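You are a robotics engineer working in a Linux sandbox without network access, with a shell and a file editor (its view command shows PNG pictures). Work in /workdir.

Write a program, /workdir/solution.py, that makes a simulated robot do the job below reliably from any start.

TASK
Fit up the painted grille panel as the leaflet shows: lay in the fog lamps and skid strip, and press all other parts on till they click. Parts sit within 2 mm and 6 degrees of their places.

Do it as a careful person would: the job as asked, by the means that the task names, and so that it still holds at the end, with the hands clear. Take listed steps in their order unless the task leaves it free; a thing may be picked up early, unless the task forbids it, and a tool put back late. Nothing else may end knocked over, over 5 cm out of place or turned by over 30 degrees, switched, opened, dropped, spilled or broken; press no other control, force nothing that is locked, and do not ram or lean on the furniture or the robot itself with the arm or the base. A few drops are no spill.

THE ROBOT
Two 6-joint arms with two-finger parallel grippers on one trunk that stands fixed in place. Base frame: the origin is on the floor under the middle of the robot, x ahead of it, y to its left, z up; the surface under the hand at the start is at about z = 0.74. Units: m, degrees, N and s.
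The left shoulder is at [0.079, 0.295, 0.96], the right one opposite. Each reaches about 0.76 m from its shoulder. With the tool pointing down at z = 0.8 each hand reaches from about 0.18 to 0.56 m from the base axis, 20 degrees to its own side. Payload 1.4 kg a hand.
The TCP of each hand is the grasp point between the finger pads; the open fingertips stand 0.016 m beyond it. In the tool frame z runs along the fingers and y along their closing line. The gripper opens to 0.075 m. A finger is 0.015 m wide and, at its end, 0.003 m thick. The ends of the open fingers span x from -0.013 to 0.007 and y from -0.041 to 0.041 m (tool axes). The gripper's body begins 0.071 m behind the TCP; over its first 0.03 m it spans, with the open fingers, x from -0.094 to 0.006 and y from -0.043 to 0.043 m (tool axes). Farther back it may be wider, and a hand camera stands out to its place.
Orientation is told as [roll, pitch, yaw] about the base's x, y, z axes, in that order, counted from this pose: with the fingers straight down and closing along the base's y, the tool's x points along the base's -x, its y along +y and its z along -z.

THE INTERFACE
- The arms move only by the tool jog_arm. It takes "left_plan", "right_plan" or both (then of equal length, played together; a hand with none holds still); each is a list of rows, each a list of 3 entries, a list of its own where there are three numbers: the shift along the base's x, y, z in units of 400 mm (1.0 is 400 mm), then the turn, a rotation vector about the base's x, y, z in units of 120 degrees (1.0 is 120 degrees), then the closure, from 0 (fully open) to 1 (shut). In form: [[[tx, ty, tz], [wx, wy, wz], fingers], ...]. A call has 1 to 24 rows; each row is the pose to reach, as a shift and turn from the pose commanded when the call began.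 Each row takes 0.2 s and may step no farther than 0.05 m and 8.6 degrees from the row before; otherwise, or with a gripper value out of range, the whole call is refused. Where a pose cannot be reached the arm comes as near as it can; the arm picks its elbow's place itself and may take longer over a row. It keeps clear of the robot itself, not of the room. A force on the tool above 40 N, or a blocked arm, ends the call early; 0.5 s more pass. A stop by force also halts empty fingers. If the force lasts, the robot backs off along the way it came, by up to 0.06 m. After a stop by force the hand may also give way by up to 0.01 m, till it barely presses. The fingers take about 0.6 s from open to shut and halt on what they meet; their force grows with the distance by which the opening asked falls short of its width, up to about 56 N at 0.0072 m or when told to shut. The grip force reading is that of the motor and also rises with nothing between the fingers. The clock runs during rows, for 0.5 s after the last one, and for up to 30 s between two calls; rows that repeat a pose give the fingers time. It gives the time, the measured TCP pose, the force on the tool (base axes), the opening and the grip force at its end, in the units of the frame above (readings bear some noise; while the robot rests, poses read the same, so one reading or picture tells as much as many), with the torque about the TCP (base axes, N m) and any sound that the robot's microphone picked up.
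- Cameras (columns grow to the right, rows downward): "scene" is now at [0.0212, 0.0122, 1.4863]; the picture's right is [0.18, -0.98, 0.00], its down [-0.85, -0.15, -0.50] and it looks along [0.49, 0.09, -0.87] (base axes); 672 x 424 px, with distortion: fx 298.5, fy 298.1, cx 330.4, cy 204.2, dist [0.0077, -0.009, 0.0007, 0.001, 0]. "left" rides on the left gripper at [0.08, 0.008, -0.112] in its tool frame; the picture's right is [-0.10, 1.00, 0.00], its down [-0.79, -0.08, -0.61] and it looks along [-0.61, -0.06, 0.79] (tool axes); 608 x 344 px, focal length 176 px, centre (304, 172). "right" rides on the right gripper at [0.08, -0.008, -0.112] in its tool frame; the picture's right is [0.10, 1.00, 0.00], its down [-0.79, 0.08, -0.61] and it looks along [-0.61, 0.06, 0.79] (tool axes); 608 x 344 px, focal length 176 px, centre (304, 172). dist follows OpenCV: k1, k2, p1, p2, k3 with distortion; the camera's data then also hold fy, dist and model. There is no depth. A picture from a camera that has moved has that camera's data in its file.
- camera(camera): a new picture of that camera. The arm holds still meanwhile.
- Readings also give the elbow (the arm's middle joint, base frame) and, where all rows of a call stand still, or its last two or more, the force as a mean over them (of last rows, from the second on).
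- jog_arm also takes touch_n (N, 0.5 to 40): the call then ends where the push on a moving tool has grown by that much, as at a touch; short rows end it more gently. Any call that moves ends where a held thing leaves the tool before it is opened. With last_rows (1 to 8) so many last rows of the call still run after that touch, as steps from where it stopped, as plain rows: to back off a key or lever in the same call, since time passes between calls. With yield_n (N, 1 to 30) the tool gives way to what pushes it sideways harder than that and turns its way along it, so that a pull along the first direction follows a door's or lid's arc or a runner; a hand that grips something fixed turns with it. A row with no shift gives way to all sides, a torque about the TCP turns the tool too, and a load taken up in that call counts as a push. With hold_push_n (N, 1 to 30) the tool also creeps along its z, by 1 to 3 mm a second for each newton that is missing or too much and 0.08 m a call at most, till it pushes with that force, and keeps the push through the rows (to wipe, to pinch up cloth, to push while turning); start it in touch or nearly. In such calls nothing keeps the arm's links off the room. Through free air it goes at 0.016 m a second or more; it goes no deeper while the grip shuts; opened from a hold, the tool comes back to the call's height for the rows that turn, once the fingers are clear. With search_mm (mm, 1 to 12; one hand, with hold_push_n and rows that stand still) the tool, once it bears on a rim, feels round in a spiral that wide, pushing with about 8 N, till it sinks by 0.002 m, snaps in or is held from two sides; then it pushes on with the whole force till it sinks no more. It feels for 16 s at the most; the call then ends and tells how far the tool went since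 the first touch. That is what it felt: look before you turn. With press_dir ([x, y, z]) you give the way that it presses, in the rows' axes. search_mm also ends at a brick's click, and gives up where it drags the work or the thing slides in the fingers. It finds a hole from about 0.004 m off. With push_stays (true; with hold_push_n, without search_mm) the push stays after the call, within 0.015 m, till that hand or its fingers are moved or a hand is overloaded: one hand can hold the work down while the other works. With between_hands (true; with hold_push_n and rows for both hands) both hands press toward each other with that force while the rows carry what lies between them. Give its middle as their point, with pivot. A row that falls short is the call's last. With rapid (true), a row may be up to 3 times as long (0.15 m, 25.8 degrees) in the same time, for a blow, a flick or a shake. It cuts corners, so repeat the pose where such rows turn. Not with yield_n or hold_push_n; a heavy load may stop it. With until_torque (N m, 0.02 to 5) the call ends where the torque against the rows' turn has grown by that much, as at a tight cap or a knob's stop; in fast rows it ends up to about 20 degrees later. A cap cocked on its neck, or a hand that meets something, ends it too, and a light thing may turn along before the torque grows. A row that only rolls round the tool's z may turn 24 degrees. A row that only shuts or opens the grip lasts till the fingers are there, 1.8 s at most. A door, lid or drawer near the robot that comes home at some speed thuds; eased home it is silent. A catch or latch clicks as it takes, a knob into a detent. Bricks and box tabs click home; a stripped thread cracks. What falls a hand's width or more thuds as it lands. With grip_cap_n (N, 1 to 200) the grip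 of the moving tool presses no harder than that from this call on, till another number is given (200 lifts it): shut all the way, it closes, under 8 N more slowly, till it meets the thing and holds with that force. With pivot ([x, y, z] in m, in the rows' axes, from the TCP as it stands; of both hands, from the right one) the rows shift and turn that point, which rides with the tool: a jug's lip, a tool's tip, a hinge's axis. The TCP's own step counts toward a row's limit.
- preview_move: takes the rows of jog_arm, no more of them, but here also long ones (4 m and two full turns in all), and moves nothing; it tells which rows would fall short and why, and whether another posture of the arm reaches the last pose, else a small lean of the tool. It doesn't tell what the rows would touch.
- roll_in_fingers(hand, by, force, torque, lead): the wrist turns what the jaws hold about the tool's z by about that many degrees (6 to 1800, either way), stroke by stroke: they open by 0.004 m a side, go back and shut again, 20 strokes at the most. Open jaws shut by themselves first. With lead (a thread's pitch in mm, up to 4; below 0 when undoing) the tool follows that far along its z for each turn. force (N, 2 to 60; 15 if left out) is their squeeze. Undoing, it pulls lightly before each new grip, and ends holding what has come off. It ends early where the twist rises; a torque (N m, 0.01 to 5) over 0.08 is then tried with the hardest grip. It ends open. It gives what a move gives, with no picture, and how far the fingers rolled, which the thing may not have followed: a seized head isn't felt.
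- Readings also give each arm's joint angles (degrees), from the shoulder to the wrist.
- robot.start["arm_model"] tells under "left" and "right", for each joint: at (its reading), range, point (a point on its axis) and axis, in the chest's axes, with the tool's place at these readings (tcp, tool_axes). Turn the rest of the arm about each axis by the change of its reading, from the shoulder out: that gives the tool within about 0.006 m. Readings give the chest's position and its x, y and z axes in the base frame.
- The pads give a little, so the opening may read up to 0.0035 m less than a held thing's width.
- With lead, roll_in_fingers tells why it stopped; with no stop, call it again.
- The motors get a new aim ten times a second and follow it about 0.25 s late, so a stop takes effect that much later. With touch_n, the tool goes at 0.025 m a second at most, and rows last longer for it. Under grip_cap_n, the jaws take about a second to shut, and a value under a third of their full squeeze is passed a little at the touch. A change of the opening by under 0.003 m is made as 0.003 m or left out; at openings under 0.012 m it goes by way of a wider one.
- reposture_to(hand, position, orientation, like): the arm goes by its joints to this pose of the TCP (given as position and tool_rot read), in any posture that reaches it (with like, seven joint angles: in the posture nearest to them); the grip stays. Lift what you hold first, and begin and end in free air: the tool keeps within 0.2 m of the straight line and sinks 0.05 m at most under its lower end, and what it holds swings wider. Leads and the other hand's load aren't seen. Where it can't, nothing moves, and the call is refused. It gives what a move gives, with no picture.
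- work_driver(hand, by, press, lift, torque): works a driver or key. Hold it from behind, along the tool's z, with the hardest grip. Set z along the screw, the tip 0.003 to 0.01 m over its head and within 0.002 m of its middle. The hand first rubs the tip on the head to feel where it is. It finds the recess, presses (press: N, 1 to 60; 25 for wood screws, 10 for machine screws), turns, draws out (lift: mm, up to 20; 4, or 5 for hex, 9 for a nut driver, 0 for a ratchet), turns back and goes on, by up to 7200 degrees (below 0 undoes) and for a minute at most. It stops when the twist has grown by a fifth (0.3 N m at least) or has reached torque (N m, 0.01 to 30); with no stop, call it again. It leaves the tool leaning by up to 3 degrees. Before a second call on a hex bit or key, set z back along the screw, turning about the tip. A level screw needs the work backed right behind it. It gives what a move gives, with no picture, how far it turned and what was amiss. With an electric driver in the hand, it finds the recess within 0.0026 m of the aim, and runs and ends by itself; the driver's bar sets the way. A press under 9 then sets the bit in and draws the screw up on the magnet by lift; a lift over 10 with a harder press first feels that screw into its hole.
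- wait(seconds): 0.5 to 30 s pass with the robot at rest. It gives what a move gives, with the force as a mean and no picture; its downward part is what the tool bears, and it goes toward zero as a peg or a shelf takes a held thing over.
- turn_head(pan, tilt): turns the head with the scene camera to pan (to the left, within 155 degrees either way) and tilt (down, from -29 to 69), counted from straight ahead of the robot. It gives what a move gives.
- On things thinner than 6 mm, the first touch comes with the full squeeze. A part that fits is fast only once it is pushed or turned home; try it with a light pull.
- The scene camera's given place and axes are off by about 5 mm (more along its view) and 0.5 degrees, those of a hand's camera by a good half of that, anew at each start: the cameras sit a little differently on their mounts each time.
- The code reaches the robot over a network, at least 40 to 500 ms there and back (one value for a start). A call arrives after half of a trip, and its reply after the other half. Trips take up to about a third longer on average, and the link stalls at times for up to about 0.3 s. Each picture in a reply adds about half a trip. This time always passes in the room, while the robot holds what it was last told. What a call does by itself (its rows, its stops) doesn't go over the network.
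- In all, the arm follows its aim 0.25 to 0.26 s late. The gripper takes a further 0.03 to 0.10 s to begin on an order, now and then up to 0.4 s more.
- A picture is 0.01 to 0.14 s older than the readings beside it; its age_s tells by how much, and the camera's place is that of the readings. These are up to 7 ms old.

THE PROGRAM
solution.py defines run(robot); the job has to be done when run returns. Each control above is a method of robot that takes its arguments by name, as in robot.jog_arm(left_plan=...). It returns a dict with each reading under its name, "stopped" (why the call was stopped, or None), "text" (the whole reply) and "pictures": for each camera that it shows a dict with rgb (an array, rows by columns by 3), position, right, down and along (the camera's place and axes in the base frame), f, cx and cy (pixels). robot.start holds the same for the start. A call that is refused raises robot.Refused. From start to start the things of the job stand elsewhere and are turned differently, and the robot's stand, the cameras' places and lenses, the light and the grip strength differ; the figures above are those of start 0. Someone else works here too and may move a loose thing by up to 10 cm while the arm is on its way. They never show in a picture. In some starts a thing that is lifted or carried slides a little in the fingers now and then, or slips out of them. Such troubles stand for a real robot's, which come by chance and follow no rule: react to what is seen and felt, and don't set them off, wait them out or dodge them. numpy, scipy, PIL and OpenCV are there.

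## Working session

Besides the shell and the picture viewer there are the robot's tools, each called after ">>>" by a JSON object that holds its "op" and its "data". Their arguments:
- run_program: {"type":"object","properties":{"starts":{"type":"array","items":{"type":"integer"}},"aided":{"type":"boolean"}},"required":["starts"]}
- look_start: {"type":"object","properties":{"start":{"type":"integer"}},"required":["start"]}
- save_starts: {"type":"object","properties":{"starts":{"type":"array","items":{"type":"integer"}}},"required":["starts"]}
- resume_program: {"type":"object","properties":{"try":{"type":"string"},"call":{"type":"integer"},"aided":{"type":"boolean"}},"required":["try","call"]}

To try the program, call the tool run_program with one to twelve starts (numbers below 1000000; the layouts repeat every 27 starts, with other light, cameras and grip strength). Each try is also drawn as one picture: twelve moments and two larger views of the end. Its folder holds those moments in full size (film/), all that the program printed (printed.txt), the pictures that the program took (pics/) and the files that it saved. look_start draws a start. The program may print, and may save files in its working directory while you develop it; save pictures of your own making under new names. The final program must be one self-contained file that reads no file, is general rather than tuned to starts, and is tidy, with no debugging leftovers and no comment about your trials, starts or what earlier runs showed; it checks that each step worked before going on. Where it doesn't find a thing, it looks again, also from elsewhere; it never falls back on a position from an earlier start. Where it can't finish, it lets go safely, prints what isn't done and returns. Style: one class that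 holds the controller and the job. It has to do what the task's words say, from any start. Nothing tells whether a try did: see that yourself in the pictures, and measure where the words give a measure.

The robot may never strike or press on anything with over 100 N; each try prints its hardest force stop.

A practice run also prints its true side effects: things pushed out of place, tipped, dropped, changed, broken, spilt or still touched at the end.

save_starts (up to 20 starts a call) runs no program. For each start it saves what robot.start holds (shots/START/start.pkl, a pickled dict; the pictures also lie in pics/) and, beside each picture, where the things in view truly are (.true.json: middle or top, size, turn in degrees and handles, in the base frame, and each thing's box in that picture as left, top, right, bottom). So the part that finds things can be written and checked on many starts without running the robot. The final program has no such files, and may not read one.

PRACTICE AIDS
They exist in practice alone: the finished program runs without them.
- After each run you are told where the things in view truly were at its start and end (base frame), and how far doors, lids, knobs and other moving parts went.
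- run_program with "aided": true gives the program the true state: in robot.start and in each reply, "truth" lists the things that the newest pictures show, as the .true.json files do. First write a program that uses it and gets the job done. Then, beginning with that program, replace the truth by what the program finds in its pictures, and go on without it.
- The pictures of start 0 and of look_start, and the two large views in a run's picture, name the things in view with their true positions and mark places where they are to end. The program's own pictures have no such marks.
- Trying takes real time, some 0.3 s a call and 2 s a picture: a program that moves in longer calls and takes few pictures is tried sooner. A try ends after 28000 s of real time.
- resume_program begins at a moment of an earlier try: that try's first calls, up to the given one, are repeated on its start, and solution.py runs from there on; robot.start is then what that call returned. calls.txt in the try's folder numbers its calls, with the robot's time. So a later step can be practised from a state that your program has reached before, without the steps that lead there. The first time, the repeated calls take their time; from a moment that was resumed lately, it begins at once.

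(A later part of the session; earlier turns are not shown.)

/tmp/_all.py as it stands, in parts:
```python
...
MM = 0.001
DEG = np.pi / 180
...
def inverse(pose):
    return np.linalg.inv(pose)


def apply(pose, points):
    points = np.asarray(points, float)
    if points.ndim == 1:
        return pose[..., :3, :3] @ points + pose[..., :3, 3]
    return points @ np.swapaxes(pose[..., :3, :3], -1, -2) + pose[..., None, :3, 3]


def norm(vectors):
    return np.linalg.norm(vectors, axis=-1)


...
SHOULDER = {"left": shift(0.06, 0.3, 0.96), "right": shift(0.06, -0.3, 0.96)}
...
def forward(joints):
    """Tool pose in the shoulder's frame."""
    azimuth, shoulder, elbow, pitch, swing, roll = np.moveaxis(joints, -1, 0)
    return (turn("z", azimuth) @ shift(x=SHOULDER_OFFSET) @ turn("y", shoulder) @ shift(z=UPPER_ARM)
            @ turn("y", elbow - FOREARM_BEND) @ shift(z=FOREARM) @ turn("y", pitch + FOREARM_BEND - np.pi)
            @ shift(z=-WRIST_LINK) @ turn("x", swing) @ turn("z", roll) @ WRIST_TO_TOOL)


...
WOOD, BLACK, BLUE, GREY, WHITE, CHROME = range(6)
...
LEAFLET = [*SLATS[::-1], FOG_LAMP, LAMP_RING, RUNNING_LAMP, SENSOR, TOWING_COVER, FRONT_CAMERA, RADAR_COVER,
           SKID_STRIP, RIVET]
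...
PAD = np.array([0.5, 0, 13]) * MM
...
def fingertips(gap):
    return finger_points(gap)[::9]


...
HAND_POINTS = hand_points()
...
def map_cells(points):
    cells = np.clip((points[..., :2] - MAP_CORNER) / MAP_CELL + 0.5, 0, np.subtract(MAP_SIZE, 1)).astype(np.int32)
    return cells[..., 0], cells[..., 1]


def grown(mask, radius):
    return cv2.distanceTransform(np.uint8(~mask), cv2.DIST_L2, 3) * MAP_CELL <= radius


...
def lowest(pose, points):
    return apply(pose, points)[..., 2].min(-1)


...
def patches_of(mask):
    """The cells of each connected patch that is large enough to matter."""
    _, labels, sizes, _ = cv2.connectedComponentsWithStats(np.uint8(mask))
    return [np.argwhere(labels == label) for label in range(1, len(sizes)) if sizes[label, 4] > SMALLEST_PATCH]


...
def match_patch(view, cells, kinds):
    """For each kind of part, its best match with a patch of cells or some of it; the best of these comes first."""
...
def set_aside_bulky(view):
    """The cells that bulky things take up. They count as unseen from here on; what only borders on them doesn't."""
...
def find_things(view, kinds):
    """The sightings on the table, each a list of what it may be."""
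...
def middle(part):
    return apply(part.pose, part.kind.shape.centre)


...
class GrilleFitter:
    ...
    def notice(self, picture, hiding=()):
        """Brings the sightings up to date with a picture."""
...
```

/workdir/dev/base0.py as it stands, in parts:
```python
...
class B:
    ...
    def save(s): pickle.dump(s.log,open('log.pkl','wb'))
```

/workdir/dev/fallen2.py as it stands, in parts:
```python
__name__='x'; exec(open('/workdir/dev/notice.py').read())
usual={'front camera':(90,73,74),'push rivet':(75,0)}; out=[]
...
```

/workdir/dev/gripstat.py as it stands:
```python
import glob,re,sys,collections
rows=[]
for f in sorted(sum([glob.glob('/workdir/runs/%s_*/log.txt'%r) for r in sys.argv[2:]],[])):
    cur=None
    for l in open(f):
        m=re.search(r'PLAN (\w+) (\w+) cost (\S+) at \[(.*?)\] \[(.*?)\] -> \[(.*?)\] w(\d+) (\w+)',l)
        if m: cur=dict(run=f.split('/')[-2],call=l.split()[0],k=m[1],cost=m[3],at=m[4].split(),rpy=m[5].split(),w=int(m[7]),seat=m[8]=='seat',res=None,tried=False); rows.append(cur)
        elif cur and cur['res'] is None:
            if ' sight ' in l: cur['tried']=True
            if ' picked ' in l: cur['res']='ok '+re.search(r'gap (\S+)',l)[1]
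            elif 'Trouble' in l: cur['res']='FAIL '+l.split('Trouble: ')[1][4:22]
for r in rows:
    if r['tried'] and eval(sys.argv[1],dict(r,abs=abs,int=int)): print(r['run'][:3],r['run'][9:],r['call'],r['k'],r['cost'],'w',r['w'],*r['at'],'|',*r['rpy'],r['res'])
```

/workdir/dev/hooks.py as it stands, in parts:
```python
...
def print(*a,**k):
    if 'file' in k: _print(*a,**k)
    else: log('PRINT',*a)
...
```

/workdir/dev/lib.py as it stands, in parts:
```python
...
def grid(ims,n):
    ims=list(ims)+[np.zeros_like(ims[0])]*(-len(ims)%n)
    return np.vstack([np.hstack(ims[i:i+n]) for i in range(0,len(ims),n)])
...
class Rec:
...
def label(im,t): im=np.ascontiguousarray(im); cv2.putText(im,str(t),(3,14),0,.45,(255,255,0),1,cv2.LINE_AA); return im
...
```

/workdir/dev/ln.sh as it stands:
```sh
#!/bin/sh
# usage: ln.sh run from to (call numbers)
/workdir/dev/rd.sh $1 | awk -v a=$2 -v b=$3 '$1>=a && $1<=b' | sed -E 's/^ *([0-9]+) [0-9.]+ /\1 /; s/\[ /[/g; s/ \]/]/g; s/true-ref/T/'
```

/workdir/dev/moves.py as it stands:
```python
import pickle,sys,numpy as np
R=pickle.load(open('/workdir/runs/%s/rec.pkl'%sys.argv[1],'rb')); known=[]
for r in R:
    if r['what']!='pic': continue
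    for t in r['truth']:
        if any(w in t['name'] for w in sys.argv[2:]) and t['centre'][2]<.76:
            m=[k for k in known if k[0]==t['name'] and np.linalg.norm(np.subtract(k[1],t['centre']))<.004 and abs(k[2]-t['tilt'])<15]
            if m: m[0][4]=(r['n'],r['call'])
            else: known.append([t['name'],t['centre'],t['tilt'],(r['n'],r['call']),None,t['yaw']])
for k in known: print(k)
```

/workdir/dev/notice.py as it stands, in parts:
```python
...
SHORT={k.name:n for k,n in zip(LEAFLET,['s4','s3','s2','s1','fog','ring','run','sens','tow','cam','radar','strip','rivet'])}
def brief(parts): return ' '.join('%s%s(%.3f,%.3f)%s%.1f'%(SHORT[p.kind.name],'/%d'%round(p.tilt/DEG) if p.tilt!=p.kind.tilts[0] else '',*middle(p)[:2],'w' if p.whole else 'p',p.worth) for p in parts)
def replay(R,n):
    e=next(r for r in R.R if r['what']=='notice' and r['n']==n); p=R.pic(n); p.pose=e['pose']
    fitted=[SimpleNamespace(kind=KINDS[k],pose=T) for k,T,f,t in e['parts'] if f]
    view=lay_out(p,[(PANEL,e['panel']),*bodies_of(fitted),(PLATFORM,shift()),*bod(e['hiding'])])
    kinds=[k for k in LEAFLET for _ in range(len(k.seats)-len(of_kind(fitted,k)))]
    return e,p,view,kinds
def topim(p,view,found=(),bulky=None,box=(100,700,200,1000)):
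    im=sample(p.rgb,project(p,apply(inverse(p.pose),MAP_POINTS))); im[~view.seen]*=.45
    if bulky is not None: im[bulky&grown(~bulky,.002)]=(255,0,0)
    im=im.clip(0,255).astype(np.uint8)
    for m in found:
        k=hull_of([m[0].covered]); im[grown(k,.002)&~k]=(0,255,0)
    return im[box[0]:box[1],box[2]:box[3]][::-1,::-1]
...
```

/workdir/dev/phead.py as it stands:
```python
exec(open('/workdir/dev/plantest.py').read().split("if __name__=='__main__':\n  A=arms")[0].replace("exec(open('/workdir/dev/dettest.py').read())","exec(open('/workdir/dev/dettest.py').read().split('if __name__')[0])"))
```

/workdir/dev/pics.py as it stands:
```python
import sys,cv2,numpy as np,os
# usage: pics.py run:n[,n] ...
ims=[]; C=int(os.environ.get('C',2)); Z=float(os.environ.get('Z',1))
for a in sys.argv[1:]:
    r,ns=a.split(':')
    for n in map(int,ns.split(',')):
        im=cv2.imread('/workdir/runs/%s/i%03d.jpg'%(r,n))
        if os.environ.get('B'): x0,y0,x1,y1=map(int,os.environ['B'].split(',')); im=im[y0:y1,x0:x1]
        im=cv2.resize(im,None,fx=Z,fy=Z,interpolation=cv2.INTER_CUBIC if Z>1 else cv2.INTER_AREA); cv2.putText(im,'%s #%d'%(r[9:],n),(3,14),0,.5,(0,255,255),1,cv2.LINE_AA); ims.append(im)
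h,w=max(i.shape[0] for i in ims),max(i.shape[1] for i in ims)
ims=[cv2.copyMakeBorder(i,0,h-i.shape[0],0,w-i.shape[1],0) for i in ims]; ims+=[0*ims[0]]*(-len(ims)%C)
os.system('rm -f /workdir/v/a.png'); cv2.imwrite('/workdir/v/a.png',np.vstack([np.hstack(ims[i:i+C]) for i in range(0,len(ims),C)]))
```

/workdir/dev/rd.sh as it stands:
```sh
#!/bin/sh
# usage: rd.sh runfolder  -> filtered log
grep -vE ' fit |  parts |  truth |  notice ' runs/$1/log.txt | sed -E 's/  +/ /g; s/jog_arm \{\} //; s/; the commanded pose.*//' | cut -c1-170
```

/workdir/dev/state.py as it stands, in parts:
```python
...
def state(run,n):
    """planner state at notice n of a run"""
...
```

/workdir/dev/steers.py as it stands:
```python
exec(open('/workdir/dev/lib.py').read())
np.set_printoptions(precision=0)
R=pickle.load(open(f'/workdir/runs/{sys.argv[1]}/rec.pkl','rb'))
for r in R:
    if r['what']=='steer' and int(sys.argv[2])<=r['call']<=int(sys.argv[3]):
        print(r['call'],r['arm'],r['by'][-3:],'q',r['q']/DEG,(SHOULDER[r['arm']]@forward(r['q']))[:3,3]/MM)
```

```bash
cd /workdir && cat > dev/why.py <<'E'
__name__='x'; exec(open('/workdir/dev/notice.py').read())
ims=[]; H=int(os.environ.get('H',33))
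for a in sys.argv[1:]:
    r,ns,xy=a.split(':'); R=Rec(r); c=np.array([*map(float,xy.split(',')),.748]); i,j=map_cells(c)
    N=[e['n'] for e in R.R if e['what']=='notice']
    for n in ([k for k in N if int(ns.split('-')[0])<=k<=int(ns.split('-')[1])] if '-' in ns else map(int,ns.split(','))):
        e,p,view,kinds=replay(R,n); bulky=set_aside_bulky(view); K=[k for k in LEAFLET if any(k is x for x in kinds)]
        if view.seen[i-8:i+9,j-8:j+9].mean()<.2: continue
        solid=~grown(view.evidence[WOOD]<=0,2.5*MM); bridged=view.present|grown(view.present,.025)&~view.seen; out=[]
        for cells in patches_of(bridged):
            cells=cells[view.present[tuple(cells.T)]]
            if len(cells) and norm(cells-[i,j]).min()<10:
                m=match_patch(view,cells,K); out.append('[n%d solid%d '%(len(cells),solid[tuple(cells.T)].sum())+' '.join('%s/%d q%.2f s%d'%(SHORT[x.kind.name],x.tilt/DEG,x.quality,x.score) for x in m[:2])+']')
        print(r[4:],n,*out,brief([m[0] for m in find_things(view,K) if norm(middle(m[0])-c)<H*.0015]),flush=True)
        box=(i-H,i+H,j-H,j+H); a=topim(p,view,[],None,box); b=np.uint8(np.dstack([view.evidence[int(os.environ.get('E',1))]*127+128]*3))[box[0]:box[1],box[2]:box[3]][::-1,::-1]
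        ims.append(label(cv2.resize(np.vstack([a,b]),(150,300),interpolation=cv2.INTER_NEAREST if H<50 else cv2.INTER_AREA),'#%d'%n))
save('a',grid(ims[:14],7))
E
OMP_NUM_THREADS=1 python3 dev/why.py 028_start198:237-275:.46,-.06
```

```text
start198 237 
start198 242 [n29 solid6 rivet/75 q0.51 s23] 
start198 251 [n27 solid4 rivet/75 q0.44 s20] 
start198 254 
start198 262 [n21 solid0 rivet/75 q0.25 s13] 
start198 264 [n14 solid0 ] 
start198 273 [n17 solid0 ] 
```

View /workdir/v/a.png

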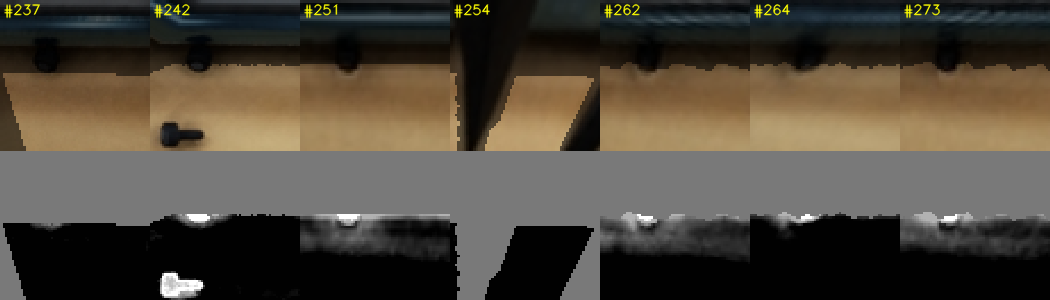

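```bash
cd /workdir && dev/ln.sh 028_start217 44 80 | cut -c1-230; python3 dev/moves.py 028_start217 "long chrome"; python3 dev/moves.py 028_start219 "sensor"; dev/ln.sh 028_start219 40 135 | cut -c1-170; cat dev/slips.py | head -20; H=90 E=5 OMP_NUM_THREADS=1 python3 dev/why.py 028_start217:22-50:.316,-.168
```

```text
49 PLAN s3 right cost 81 at [211.5 -124.5] [0 12 86] -> [0 12 1] w12 STOP [289. -633.2] #17 T [0.5 2.5 0.] yaw -94 tilt 0
53 sight #18 [-5. 0.9 17.4 -0. -0.4 0.2] T [0.5 2.5 0.] yaw -94 tilt 0
53 PRINT Trouble: the long chrome slat isn't where it was seen.
58 PLAN s3 right cost 87 at [211.5 -124.5] [0 8 86] -> [0 8 7] w12 STOP [306.1 -662.8] #19 T [0.5 2.5 0.] yaw -94 tilt 0
61 sight #20 [-4.2 3.1 17.8 0.1 -0.2 -0.1] T [0.5 2.5 0.] yaw -94 tilt 0
63 felt -0.4 True
64 sight #21 [1.1 3.9 -6.7 -0. -0.2 0.] T [0.5 2.5 0.] yaw -94 tilt 0
71 picked #21 gap 11.2 grip [0.8 0. -0. -0.1 0.2 -0.] T [-2.1 2.7 0.] yaw -94 tilt 0
72 F [-2.1, -0.7, -0.8] w 0.0 stopped in row 11 (right hand): the held thing left the tool
72 PRINT Trouble: the right arm was held up (stopped in row 11 (right hand): the held thing left the tool
78 SURVEY #22 {'s1': -1, 'rivet': -1} extra 1 block 1
78 LOOKROUND long chrome slat
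['long chrome slat', [0.212, -0.122, 0.747], 0, (1, 6), (21, 64), -94.0]
['long chrome slat', [0.316, -0.168, 0.746], 90, (22, 78), (109, 391), -107.0]
['parking sensor', [0.697, 0.001, 0.75], 0, (1, 6), (20, 76), -162.0]
['parking sensor', [0.687, -0.207, 0.75], 0, (1, 6), (27, 126), -154.0]
['parking sensor', [0.685, -0.029, 0.75], 0, (21, 93), (22, 96), -137.0]
['parking sensor', [0.758, 0.017, 0.75], 0, (23, 107), (228, 941), 107.0]
['parking sensor', [0.553, -0.267, 0.75], 0, (29, 145), (142, 644), 121.0]
50 PLAN fog left cost 159 at [715.5 76.5] [0 -46 -21] -> [0 -46 -72] w48 STOP [562.1 317.8] #16 T [-2.5 3.5 0.] yaw 59 tilt 0
54 sight #17 [18.4 0.4 27. -0.5 -1.1 0.6] T [-3.8 7.1 -0.] yaw 59 tilt 0
63 picked #17 gap 46.5 grip [-0.4 0. -0.6 -0. 0.1 0.] T [-3.3 8.7 0.] yaw 59 tilt 0
66 #18 at [3.3 0.8 13.8 0. -1. -0.] Fz -0 T [-7.1 8.2 14.] yaw 7 tilt 1
72 PLAN sens left cost 302 at [697.5 0.] [-39 -31 32] -> [-39 -31 -87] w25 STOP [307.4 67.8] #19 T [-0.5 1. -0.5] yaw -162 tilt 0
93 PLAN sens right cost 147 at [685.5 -31.5] [0 -45 23] -> [0 -45 63] w21 STOP [307.4 67.8] #21 T [-0.5 2.5 -0.5] yaw -137 tilt 0
96 sight #22 [14.5 1.4 14.5 -0.1 0.1 -0.3] T [0.4 3.7 -0.5] yaw -137 tilt 0
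102 PRINT Trouble: the fingers missed the parking sensor.
111 SURVEY #24 {'sens': -1} extra 0 block 1
115 PLAN sens right cost 48 at [687. -210.] [0 -36 17] -> [0 -36 -69] w22 STOP [551. -270.1] #25 T [0. 3. -0.5] yaw -154 tilt 0
119 sight #26 [11. 1.3 16.1 -0.1 0.1 0.1] T [-0.7 3.7 -0.5] yaw -154 tilt 0
125 felt 3.1 True
126 sight #27 [-1. 0.5 -13.3 -0.1 1.4 0.1] T [-0.4 3.4 -0.5] yaw -154 tilt 0
133 picked #27 gap 20.3 grip [-0.2 -0. -0.3 0. 0.1 -0.] T [-0.3 3.3 -0.5] yaw -154 tilt 0
import glob,re,pickle,numpy as np,sys,os
N=dict(s4='longest chrome slat',s3='long chrome slat',s2='short chrome slat',s1='shortest chrome slat',fog='fog lamp',ring='lamp ring',run='running lamp',sens='parking sensor',tow='towing eye cover',cam='front camera',radar='radar cover',strip='skid strip',rivet='push rivet')
tot=0
for d in sorted(sum((glob.glob('/workdir/runs/%s_*'%a) for a in sys.argv[1:]),[])):
    if not os.path.exists(d+'/log.txt'): continue
    L=open(d+'/log.txt').read().split('\n'); k=0
    for i,l in enumerate(L):
        if 'PLAN' in l: plan=l.split()[3]; w=re.search(r' w(\d+)',l)
        if 'picked' in l: k+=1; tot+=1; t0=float(l.split()[1]); c0=int(l.split()[0])
        if 'left the tool' in l and 'PRINT' not in l:
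            call=int(l.split()[0]); out=''
            for r in pickle.load(open(d+'/rec.pkl','rb')):
                if r['what']=='pic' and r['call']>call:
                    T=[t for t in r['truth'] if t['name']==N.get(plan,plan)]
                    if T: out=' '.join('%s t%d'%(t['centre'],t['tilt']) for t in T); break
            print(d[-11:],plan,w and w.group(0),'pick',k,'dt %.1f calls %d'%(float(l.split()[1])-t0,call-c0),re.search(r'row \d+',l).group(0),out)
print(tot,'picks')
start217 22 [n2545 solid1968 s4/0 q0.78 s1103 s3/0 q0.80 s988] s4(0.324,-0.095)p0.5 s1(0.336,-0.108)p-0.2 sens(0.281,-0.293)w1.0 s2(0.230,-0.242)w0.8
start217 24 [n1925 solid1483 s1/0 q0.86 s856 s3/0 q0.75 s853] s1(0.303,-0.204)p0.5 radar(0.330,-0.176)p-0.2 cam(0.320,-0.102)p0.6 sens(0.281,-0.295)w0.5 s2(0.231,-0.242)w0.9
start217 26 [n1363 solid863 s1/0 q0.76 s727 s3/0 q0.58 s670] s1(0.327,-0.048)p0.7 s1(0.315,-0.154)p0.4 s1(0.233,-0.228)p0.5
start217 30 [n2574 solid1987 s4/0 q0.79 s1106 s3/0 q0.81 s1007] s4(0.324,-0.095)p0.5 s1(0.336,-0.108)p-0.2 sens(0.281,-0.294)w1.2 s2(0.230,-0.242)w0.8
start217 31 [n1571 solid882 s4/0 q0.58 s699 s1/0 q0.83 s668] s4(0.315,-0.129)p0.4 cam(0.291,-0.267)p0.1 rivet(0.278,-0.294)p0.6 s1(0.231,-0.228)p0.7
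start217 33 [n2778 solid2182 strip/0 q0.40 s1299 s4/0 q0.82 s1222] strip(0.324,-0.121)p0.3 sens(0.281,-0.294)w0.9 s2(0.231,-0.241)w0.9
start217 34 [n2993 solid2237 s4/0 q0.67 s996 strip/0 q0.28 s976] s4(0.309,-0.182)p0.2 s1(0.341,-0.104)p-0.3 s1(0.327,-0.048)p0.4 s1(0.233,-0.228)p0.9
start217 43 [n2535 solid1966 s3/0 q0.80 s991 s2/0 q0.82 s890] s3(0.324,-0.096)p0.4 s1(0.336,-0.108)p-0.3 sens(0.281,-0.293)w1.0 s2(0.230,-0.242)w0.8
start217 46 [n2177 solid1533 strip/0 q0.40 s1023 s3/0 q0.79 s792] strip(0.327,-0.118)p0.2 rivet(0.281,-0.294)p0.5 s2(0.231,-0.238)p0.7
```

View /workdir/v/a.png

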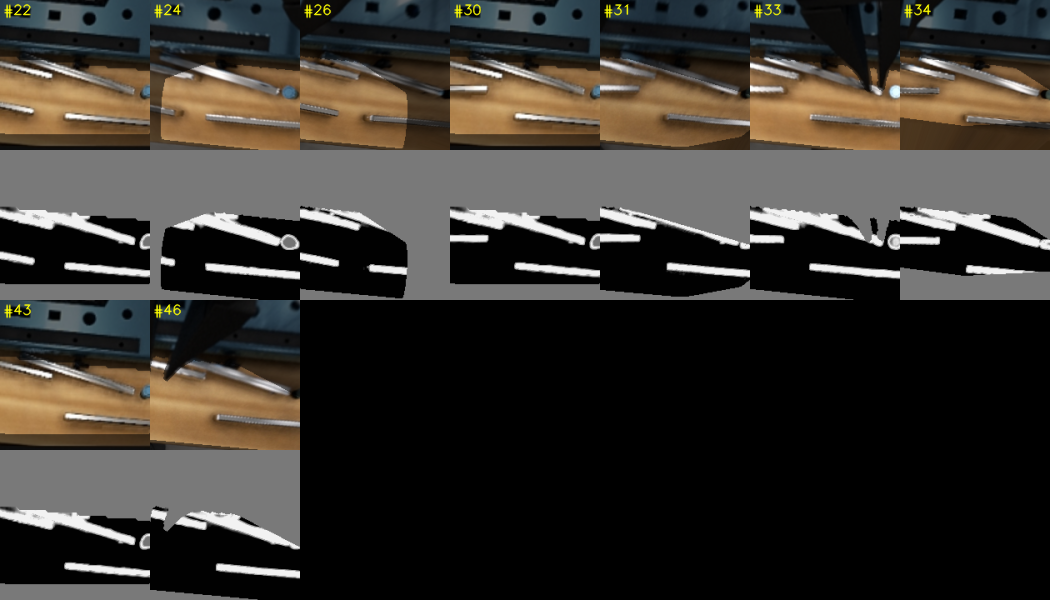

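```bash
cd /workdir && OMP_NUM_THREADS=1 python3 dev/steers.py 028_start219 93 104 | cut -c1-220; grep -a "#2[0-3] fit" runs/028_start219/log.txt; C=2 python3 dev/pics.py 028_start219:21,22,23,24
```

```text
95 right ['pick', 'travel', 'cross'] q [23. 75. 38. 21.  2. -4.] [672. -35. 792.]
97 right ['straddle', 'settle', 'go'] q [23. 76. 38. 21.  2. -4.] [671. -36. 782.]
98 right ['straddle', 'settle', 'go'] q [23. 76. 37. 21.  2. -4.] [672. -33. 783.]
99 right ['straddle', 'settle', 'go'] q [23. 76. 39. 18.  2. -4.] [670. -35. 771.]
100 right ['straddle', 'settle', 'go'] q [23. 77. 38. 19.  2. -4.] [672. -34. 772.]
101 right ['pick', 'settle', 'go'] q [23. 77. 39. 19.  2. -4.] [672. -35. 772.]
104 right ['let_go', 'rise', 'go'] q [23. 74. 37. 23.  2. -4.] [673. -35. 803.]
  76  210.8       #20 fit panel share 0.95 len 87 surprise 2.0
  93  246.3       #21 fit panel share 1.00 len 270 surprise 1.2
  93  246.3       #21 fit front camera share 0.26 len 12 surprise 2.0
  93  246.3       #21 fit front camera share 0.24 len 11 surprise 2.7
  96  258.2       #22 fit panel share 0.90 len 147 surprise 1.0
  96  258.2       #22 fit parking sensor share 1.00 len 8 surprise 0.5
 107  279.3       #23 fit panel share 1.00 len 225 surprise 0.9
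 107  279.3       #23 fit front camera share 0.25 len 14 surprise 1.2
 107  279.3       #23 fit front camera share 0.19 len 10 surprise 1.2
```

View /workdir/v/a.png

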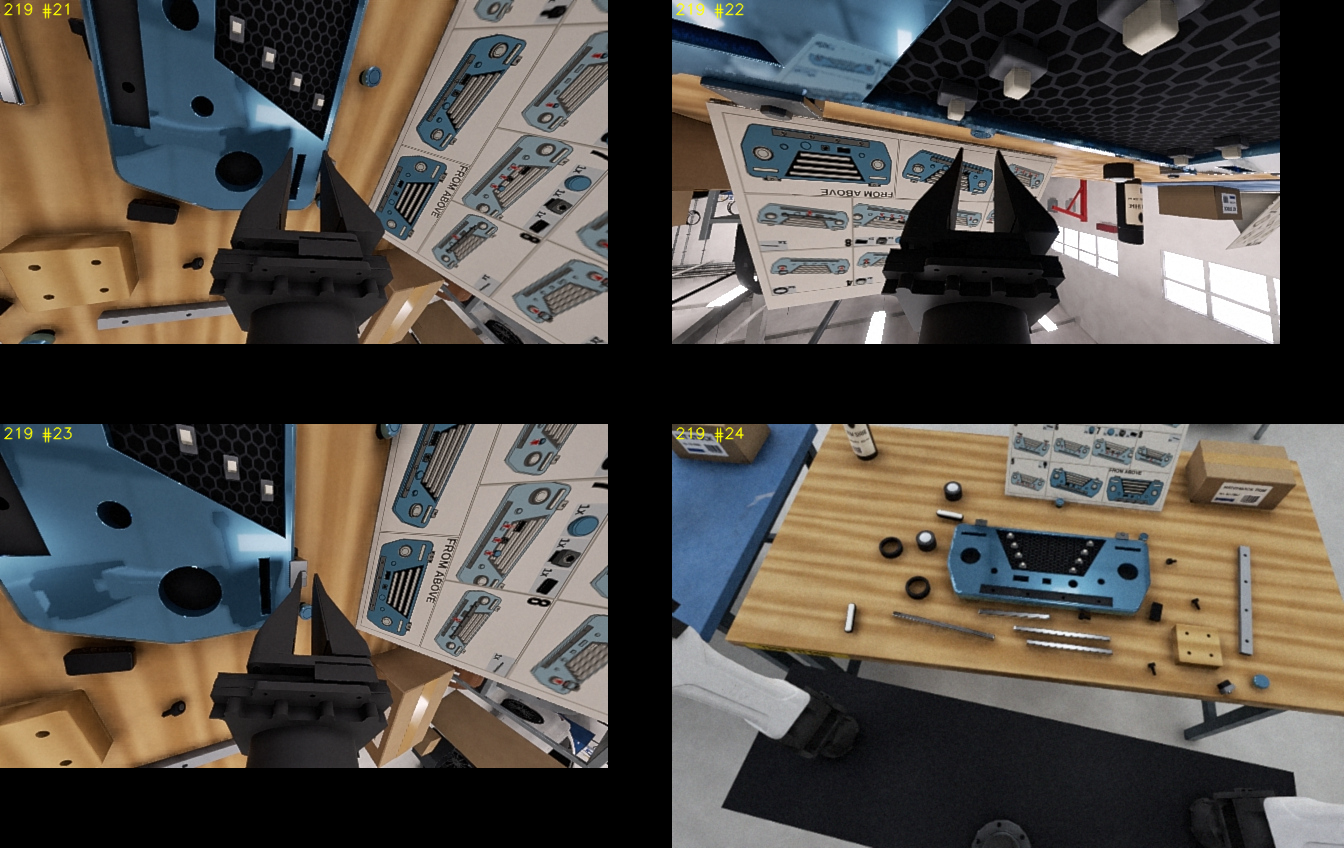

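```bash
cd /workdir; python3 dev/gripstat.py "not seat and float(at[0])>660 and k not in ('rivet',)" 020 023 024 027 028; cat dev/farlist.py | head -20; python3 dev/slips.py 014 015 017 018 019 020 021 023 024 027 028
```

```text
020 57 37 sens 349 w 25 688.5 -3. | -40 -30 37 FAIL fingers missed the
020 57 243 fog 320 w 52 705. 76.5 | 29 -37 -67 ok 53.0
020 58 327 run 57 w 16 661.5 247.5 | 0 28 117 ok 15.2
020 63 36 radar 548 w 42 760.5 -217.5 | -31 -49 60 ok 23.8
020 63 58 ring 243 w 9 760.5 372. | 36 14 -103 FAIL fingers missed the
020 63 489 ring 307 w 10 790.5 333. | 46 8 -109 FAIL fingers don't get 
020 63 517 ring 322 w 9 790.5 334.5 | 52 -32 -87 FAIL fingers don't get 
020 63 604 ring 341 w 10 790.5 333. | 48 3 -106 FAIL fingers don't get 
020 65 39 cam 179 w 26 681.5 -10.6 | 0 -54 43 ok 25.0
020 68 582 cam 87 w 26 715.7 -198.3 | 0 -38 25 ok 25.3
020 76 37 ring 231 w 7 757.5 112.5 | 17 -53 -52 FAIL fingers don't get 
020 78 689 sens 93 w 22 733.5 -231. | 0 -52 10 ok 21.1
020 80 195 fog 50 w 48 703.5 313.5 | 0 -36 -4 ok 46.6
023 165 50 fog 156 w 48 711. 81. | 2 -48 -24 ok 46.5
023 165 87 sens 83 w 22 679.5 70.5 | 0 -44 -20 ok 20.4
023 165 334 fog 79 w 48 729. 304.5 | 0 -44 1 ok 46.8
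023 171 45 radar 238 w 32 760.5 -217.5 | -7 -49 19 ok 22.8
023 171 587 ring 546 w 61 768. 375. | 32 -51 -45 FAIL fingers missed the
023 171 623 ring 94 w 57 729. 403.5 | 0 -48 7 ok 55.1
023 173 52 cam 255 w 26 681.5 -9.1 | 0 -54 42 FAIL front camera isn't
023 173 63 cam 296 w 27 682.4 -9.8 | -7 -53 48 ok 18.9
023 184 68 ring 145 w 57 750. 147. | -1 -52 -17 ok 55.8
023 185 48 cam 200 w 29 704.6 -159.7 | 1 -43 -11 ok 18.7
023 188 445 fog 50 w 48 700.5 304.5 | 0 -36 3 ok 46.8
027 194 336 fog 71 w 48 700.5 442.5 | 0 -44 10 ok 46.7
027 194 679 tow 84 w 31 742.5 -276. | 0 -48 7 ok 29.3
027 195 560 sens 81 w 22 729. -280.5 | 0 -48 20 ok 20.5
027 198 45 radar 226 w 32 757.5 -225. | -7 -49 19 ok 23.0
027 198 97 ring 82 w 57 723. 369. | 0 -48 -3 ok 55.9
027 199 314 ring 80 w 57 726. 307.5 | 0 -48 8 ok 55.7
027 200 74 cam 231 w 26 684.5 -10.6 | 0 -54 42 FAIL front camera isn't
027 200 1061 cam 288 w 27 715.4 93.4 | -21 -35 21 FAIL front camera isn't
027 211 66 ring 151 w 57 747. 156. | 1 -52 -13 ok 55.0
027 211 310 fog 83 w 48 732. 226.5 | 0 -48 -10 ok 46.8
027 211 398 ring 61 w 57 700.5 358.5 | 0 -40 9 ok 55.8
027 212 48 cam 232 w 29 695.1 -174.4 | 7 -40 -10 ok 18.6
027 215 287 fog 51 w 48 700.5 315. | 0 -36 -7 ok 46.8
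028 198 45 radar 223 w 31 759. -225. | -7 -49 19 ok 23.0
028 198 88 ring 140 w 57 736.5 351. | 0 -48 4 ok 56.1
028 200 70 cam 234 w 26 684.3 -10.4 | 0 -54 41 ok 24.9
028 219 50 fog 159 w 48 715.5 76.5 | 0 -46 -21 ok 46.5
028 219 93 sens 147 w 21 685.5 -31.5 | 0 -45 23 FAIL fingers missed the
028 219 115 sens 48 w 22 687. -210. | 0 -36 17 ok 20.3
028 219 368 fog 80 w 48 739.5 301.5 | 0 -48 -3 ok 46.9
028 230 653 cam 147 w 26 718.6 -193.5 | 0 -38 26 ok 25.0
exec(open('/workdir/dev/phead.py').read())
for st in range(27):
    P,parts=world(st); out=[]
    for q in parts:
        r=min(norm(middle(q)[:2]-s[:2,3]) for s in SHOULDER.values())
        if r>0.655: out.append('%s(%.3f,%.3f) r%.3f'%(SHORT[q.kind.name],*middle(q)[:2],r))
    if out: print(st,'panel',P[:2,3].round(2),int(heading(P[:,0])/DEG),'|',' '.join(out))
# reach of a level grip by lean, pads 5 mm over the table
for roll in (0,30,60,90,110):
  row=[]
  for lean in (30,40,45,50,55,60,65,70,75):
    r=np.arange(0.5,0.85,0.002)
    T=shift(0.06+r,0.3,0.752)@turn('y',-lean*DEG)@turn('z',roll*DEG)@PADS_DOWN
    j=backward(inverse(SHOULDER['left'])@T); ok=(np.minimum(j-JOINT_LOW,JOINT_HIGH-j)>3*DEG).all(1)
    row.append('%d:%.3f(h%d)'%(lean,r[ok].max() if ok.any() else 0,(lowest(T[0],HAND_POINTS)-TABLE_Z)/MM))
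  print(roll,*row)
014_start16 cam  w27 pick 15 dt 6.4 calls 2 row 3 [0.326, -0.54, 0.751] t74
014_start22 s3  w12 pick 2 dt 12.6 calls 7 row 3 [0.628, -0.086, 0.78] t0
017_start11 strip  w24 pick 17 dt 3.1 calls 1 row 13 [0.568, -0.196, 0.746] t0
017_start24 s4  w12 pick 1 dt 1.5 calls 1 row 5 [0.264, 0.249, 0.747] t0
017_start25 s3  w12 pick 2 dt 1.5 calls 1 row 5 [0.306, -0.276, 0.747] t0
017_start25 strip  w24 pick 20 dt 3.0 calls 1 row 10 [0.431, -0.577, 0.746] t0
018_start22 s4  w12 pick 1 dt 24.6 calls 12 row 8 [0.641, -0.086, 0.772] t0
020_start63 radar  w42 pick 1 dt 2.1 calls 1 row 5 [0.758, -0.235, 0.751] t60
020_start63 fog  w48 pick 7 dt 2.2 calls 1 row 5 [0.584, 0.201, 0.776] t0 [0.595, 0.414, 0.758] t0
020_start76 s4  w12 pick 1 dt 2.7 calls 1 row 11 [0.438, 0.013, 0.747] t0
020_start78 fog  w48 pick 7 dt 1.4 calls 1 row 4 [0.483, 0.322, 0.776] t0 [0.331, 0.61, 0.758] t0
021_start68 s2  w12 pick 3 dt 2.4 calls 1 row 8 [0.369, -0.116, 0.747] t0
27_start195 s3  w12 pick 3 dt 1.0 calls 1 row 3 [0.33, -0.164, 0.747] t0
27_start205 tow  w31 pick 14 dt 89.7 calls 40 row 4 [0.342, -0.529, 0.749] t0
28_start217 s3  w12 pick 1 dt 2.7 calls 1 row 11 [0.316, -0.168, 0.746] t90
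28_start220 strip  w24 pick 20 dt 2.3 calls 1 row 7 [0.427, -0.49, 0.746] t0
28_start220 strip  w24 pick 21 dt 1.2 calls 1 row 4 [0.426, -0.489, 0.746] t0
1791 picks
```

```bash
cd /workdir && cat > /tmp/t.py <<'E'
exec(open('/workdir/dev/state.py').read())
for run,n,c0,c1 in (('028_start219',22,95,101),('028_start219',26,118,125),('023_start165',None,87,100)):
    R=pickle.load(open(f'/workdir/runs/{run}/rec.pkl','rb'))
    if n is None: n=next(r['n'] for r in R if r['what']=='pic' and r['call']>c0)
    f=[r for r in R if r['what']=='fit' and r['n']==n and r['name']=='parking sensor'][-1]
    F=[p for k,p in f['others'] if k in('f1','f-1')]; tool=(F[0]+F[1])/2; P=[p for k,p in f['others'] if k=='panel'][0]
    T=inverse(f['T'])@tool; print(run,n,'pad in part',apply(T,PAD)*1e3,'lowest tip',lowest(T,fingertips(.03))*1e3, 'panel top',(inverse(f['T'])@P)[2,3]*1e3,'hand low',lowest(T,HAND_POINTS)*1e3,'sensor in panel',(inverse(P)@f['T'])[:3,3]*1e3)
    for r in R:
        if r['what']=='steer' and c0<=r['call']<=c1:
            a=SHOULDER[r['arm']]@forward(r['q']); w=SHOULDER[r['arm']]@forward(np.float64(r['w'][-1])); print('  ',r['call'],r['by'][-3:],apply(a,PAD)*1e3,(apply(a,PAD)-apply(w,PAD))*1e3,r['F'])
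E
OMP_NUM_THREADS=1 python3 /tmp/t.py
```

```text
028_start219 22 pad in part [-3.6  -2.32 40.71] lowest tip 33.96226929275589 panel top 33.99075426230868 hand low 58.597470002734546 sensor in panel [ 57.93 142.18 -34.01]
   95 ['pick', 'travel', 'cross'] [680.57 -31.29 782.76] [-0.26 -1.17  1.4 ] [ 0.7 -0.4  0.4]
   97 ['straddle', 'settle', 'go'] [679.07 -31.94 772.06] [-0.79 -2.17 -1.72] [-2.7 -0.9  0.6]
   98 ['straddle', 'settle', 'go'] [679.73 -29.21 773.82] [-0.55 -0.61 -0.98] [ 0.4 -0.1 -0.5]
   99 ['straddle', 'settle', 'go'] [678.63 -30.6  761.62] [-1.23 -0.84 -0.73] [ 1.3  0.8 -0.1]
   100 ['straddle', 'settle', 'go'] [679.64 -30.52 762.22] [-1.29 -0.33 -0.59] [-2.4 -1.7  0.9]
   101 ['pick', 'settle', 'go'] [680.05 -31.01 762.44] [-0.17 -0.28  0.06] [ 0.5  0.  -0.5]
028_start219 26 pad in part [-0.94 -1.09 40.35] lowest tip 33.98902955227655 panel top 33.98939716554829 hand low 82.08637087193911 sensor in panel [235.35 129.65 -34.07]
   118 ['pick', 'travel', 'cross'] [ 688.38 -209.63  780.6 ] [ 1.52 -1.9   1.43] [-1.2  0.   0.4]
   120 ['straddle', 'settle', 'go'] [ 686.44 -208.52  766.72] [-2.17 -0.1  -4.91] [-2.  -1.   0.6]
   121 ['straddle', 'settle', 'go'] [ 692.37 -207.8   777.87] [ 2.74 -0.32  3.76] [-2.5 -0.2  0.8]
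   122 ['straddle', 'settle', 'go'] [ 685.46 -207.51  766.83] [-1.88 -0.26 -4.91] [ 2.4  0.4 -0.3]
   123 ['straddle', 'settle', 'go'] [ 689.37 -207.2   774.6 ] [ 0.49 -0.56  0.35] [-2.2 -0.5  0.8]
   124 ['straddle', 'settle', 'go'] [ 688.43 -206.71  772.88] [ 0.21 -0.11  0.21] [-1.2 -0.6 -0.3]
   125 ['g', 'touch_down', 'go'] [ 694.77 -205.05  750.25] [6.42 1.59 9.37] [0.2 0.  0.7]
023_start165 22 pad in part [-1.4  -2.92 40.64] lowest tip 33.95599621501116 panel top 33.997098803166004 hand low 62.30877540737282 sensor in panel [-43.13 149.74 -33.98]
   90 ['pick', 'travel', 'cross'] [682.68  65.46 783.05] [-0.37 -1.63  2.3 ] [ 0.5 -0.7  0.5]
   92 ['straddle', 'settle', 'go'] [680.03  70.35 770.58] [-2.85  1.28 -3.13] [ 0.6 -0.6  0.5]
   93 ['straddle', 'settle', 'go'] [685.19  69.95 777.22] [-0.07 -0.52  1.65] [-2.2  0.5  0.7]
   94 ['straddle', 'settle', 'go'] [684.38  70.77 774.6 ] [ 0.01 -0.5   1.1 ] [1.1 0.4 0.9]
   95 ['straddle', 'settle', 'go'] [684.17  70.65 766.7 ] [ 0.53 -0.57  3.5 ] [ 0.7  0.  -0.2]
   96 ['straddle', 'settle', 'go'] [682.92  71.49 761.24] [-0.44 -0.06  0.12] [-2.6 -0.4  0.2]
   97 ['straddle', 'settle', 'go'] [683.01  71.47 761.34] [-0.77  0.04 -0.95] [-0.6 -0.5  0.5]
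   98 ['straddle', 'settle', 'go'] [683.01  71.47 761.44] [-1.13  0.15 -1.97] [-1.3 -0.3  0.3]
   99 ['straddle', 'settle', 'go'] [684.44  71.56 764.17] [-0.06  0.34 -0.3 ] [ 1.9 -0.3 -0.4]
   100 ['pick', 'settle', 'go'] [680.73  72.5  756.96] [-2.9   1.21 -6.24] [ 1.7 -0.7 -0.2]
```

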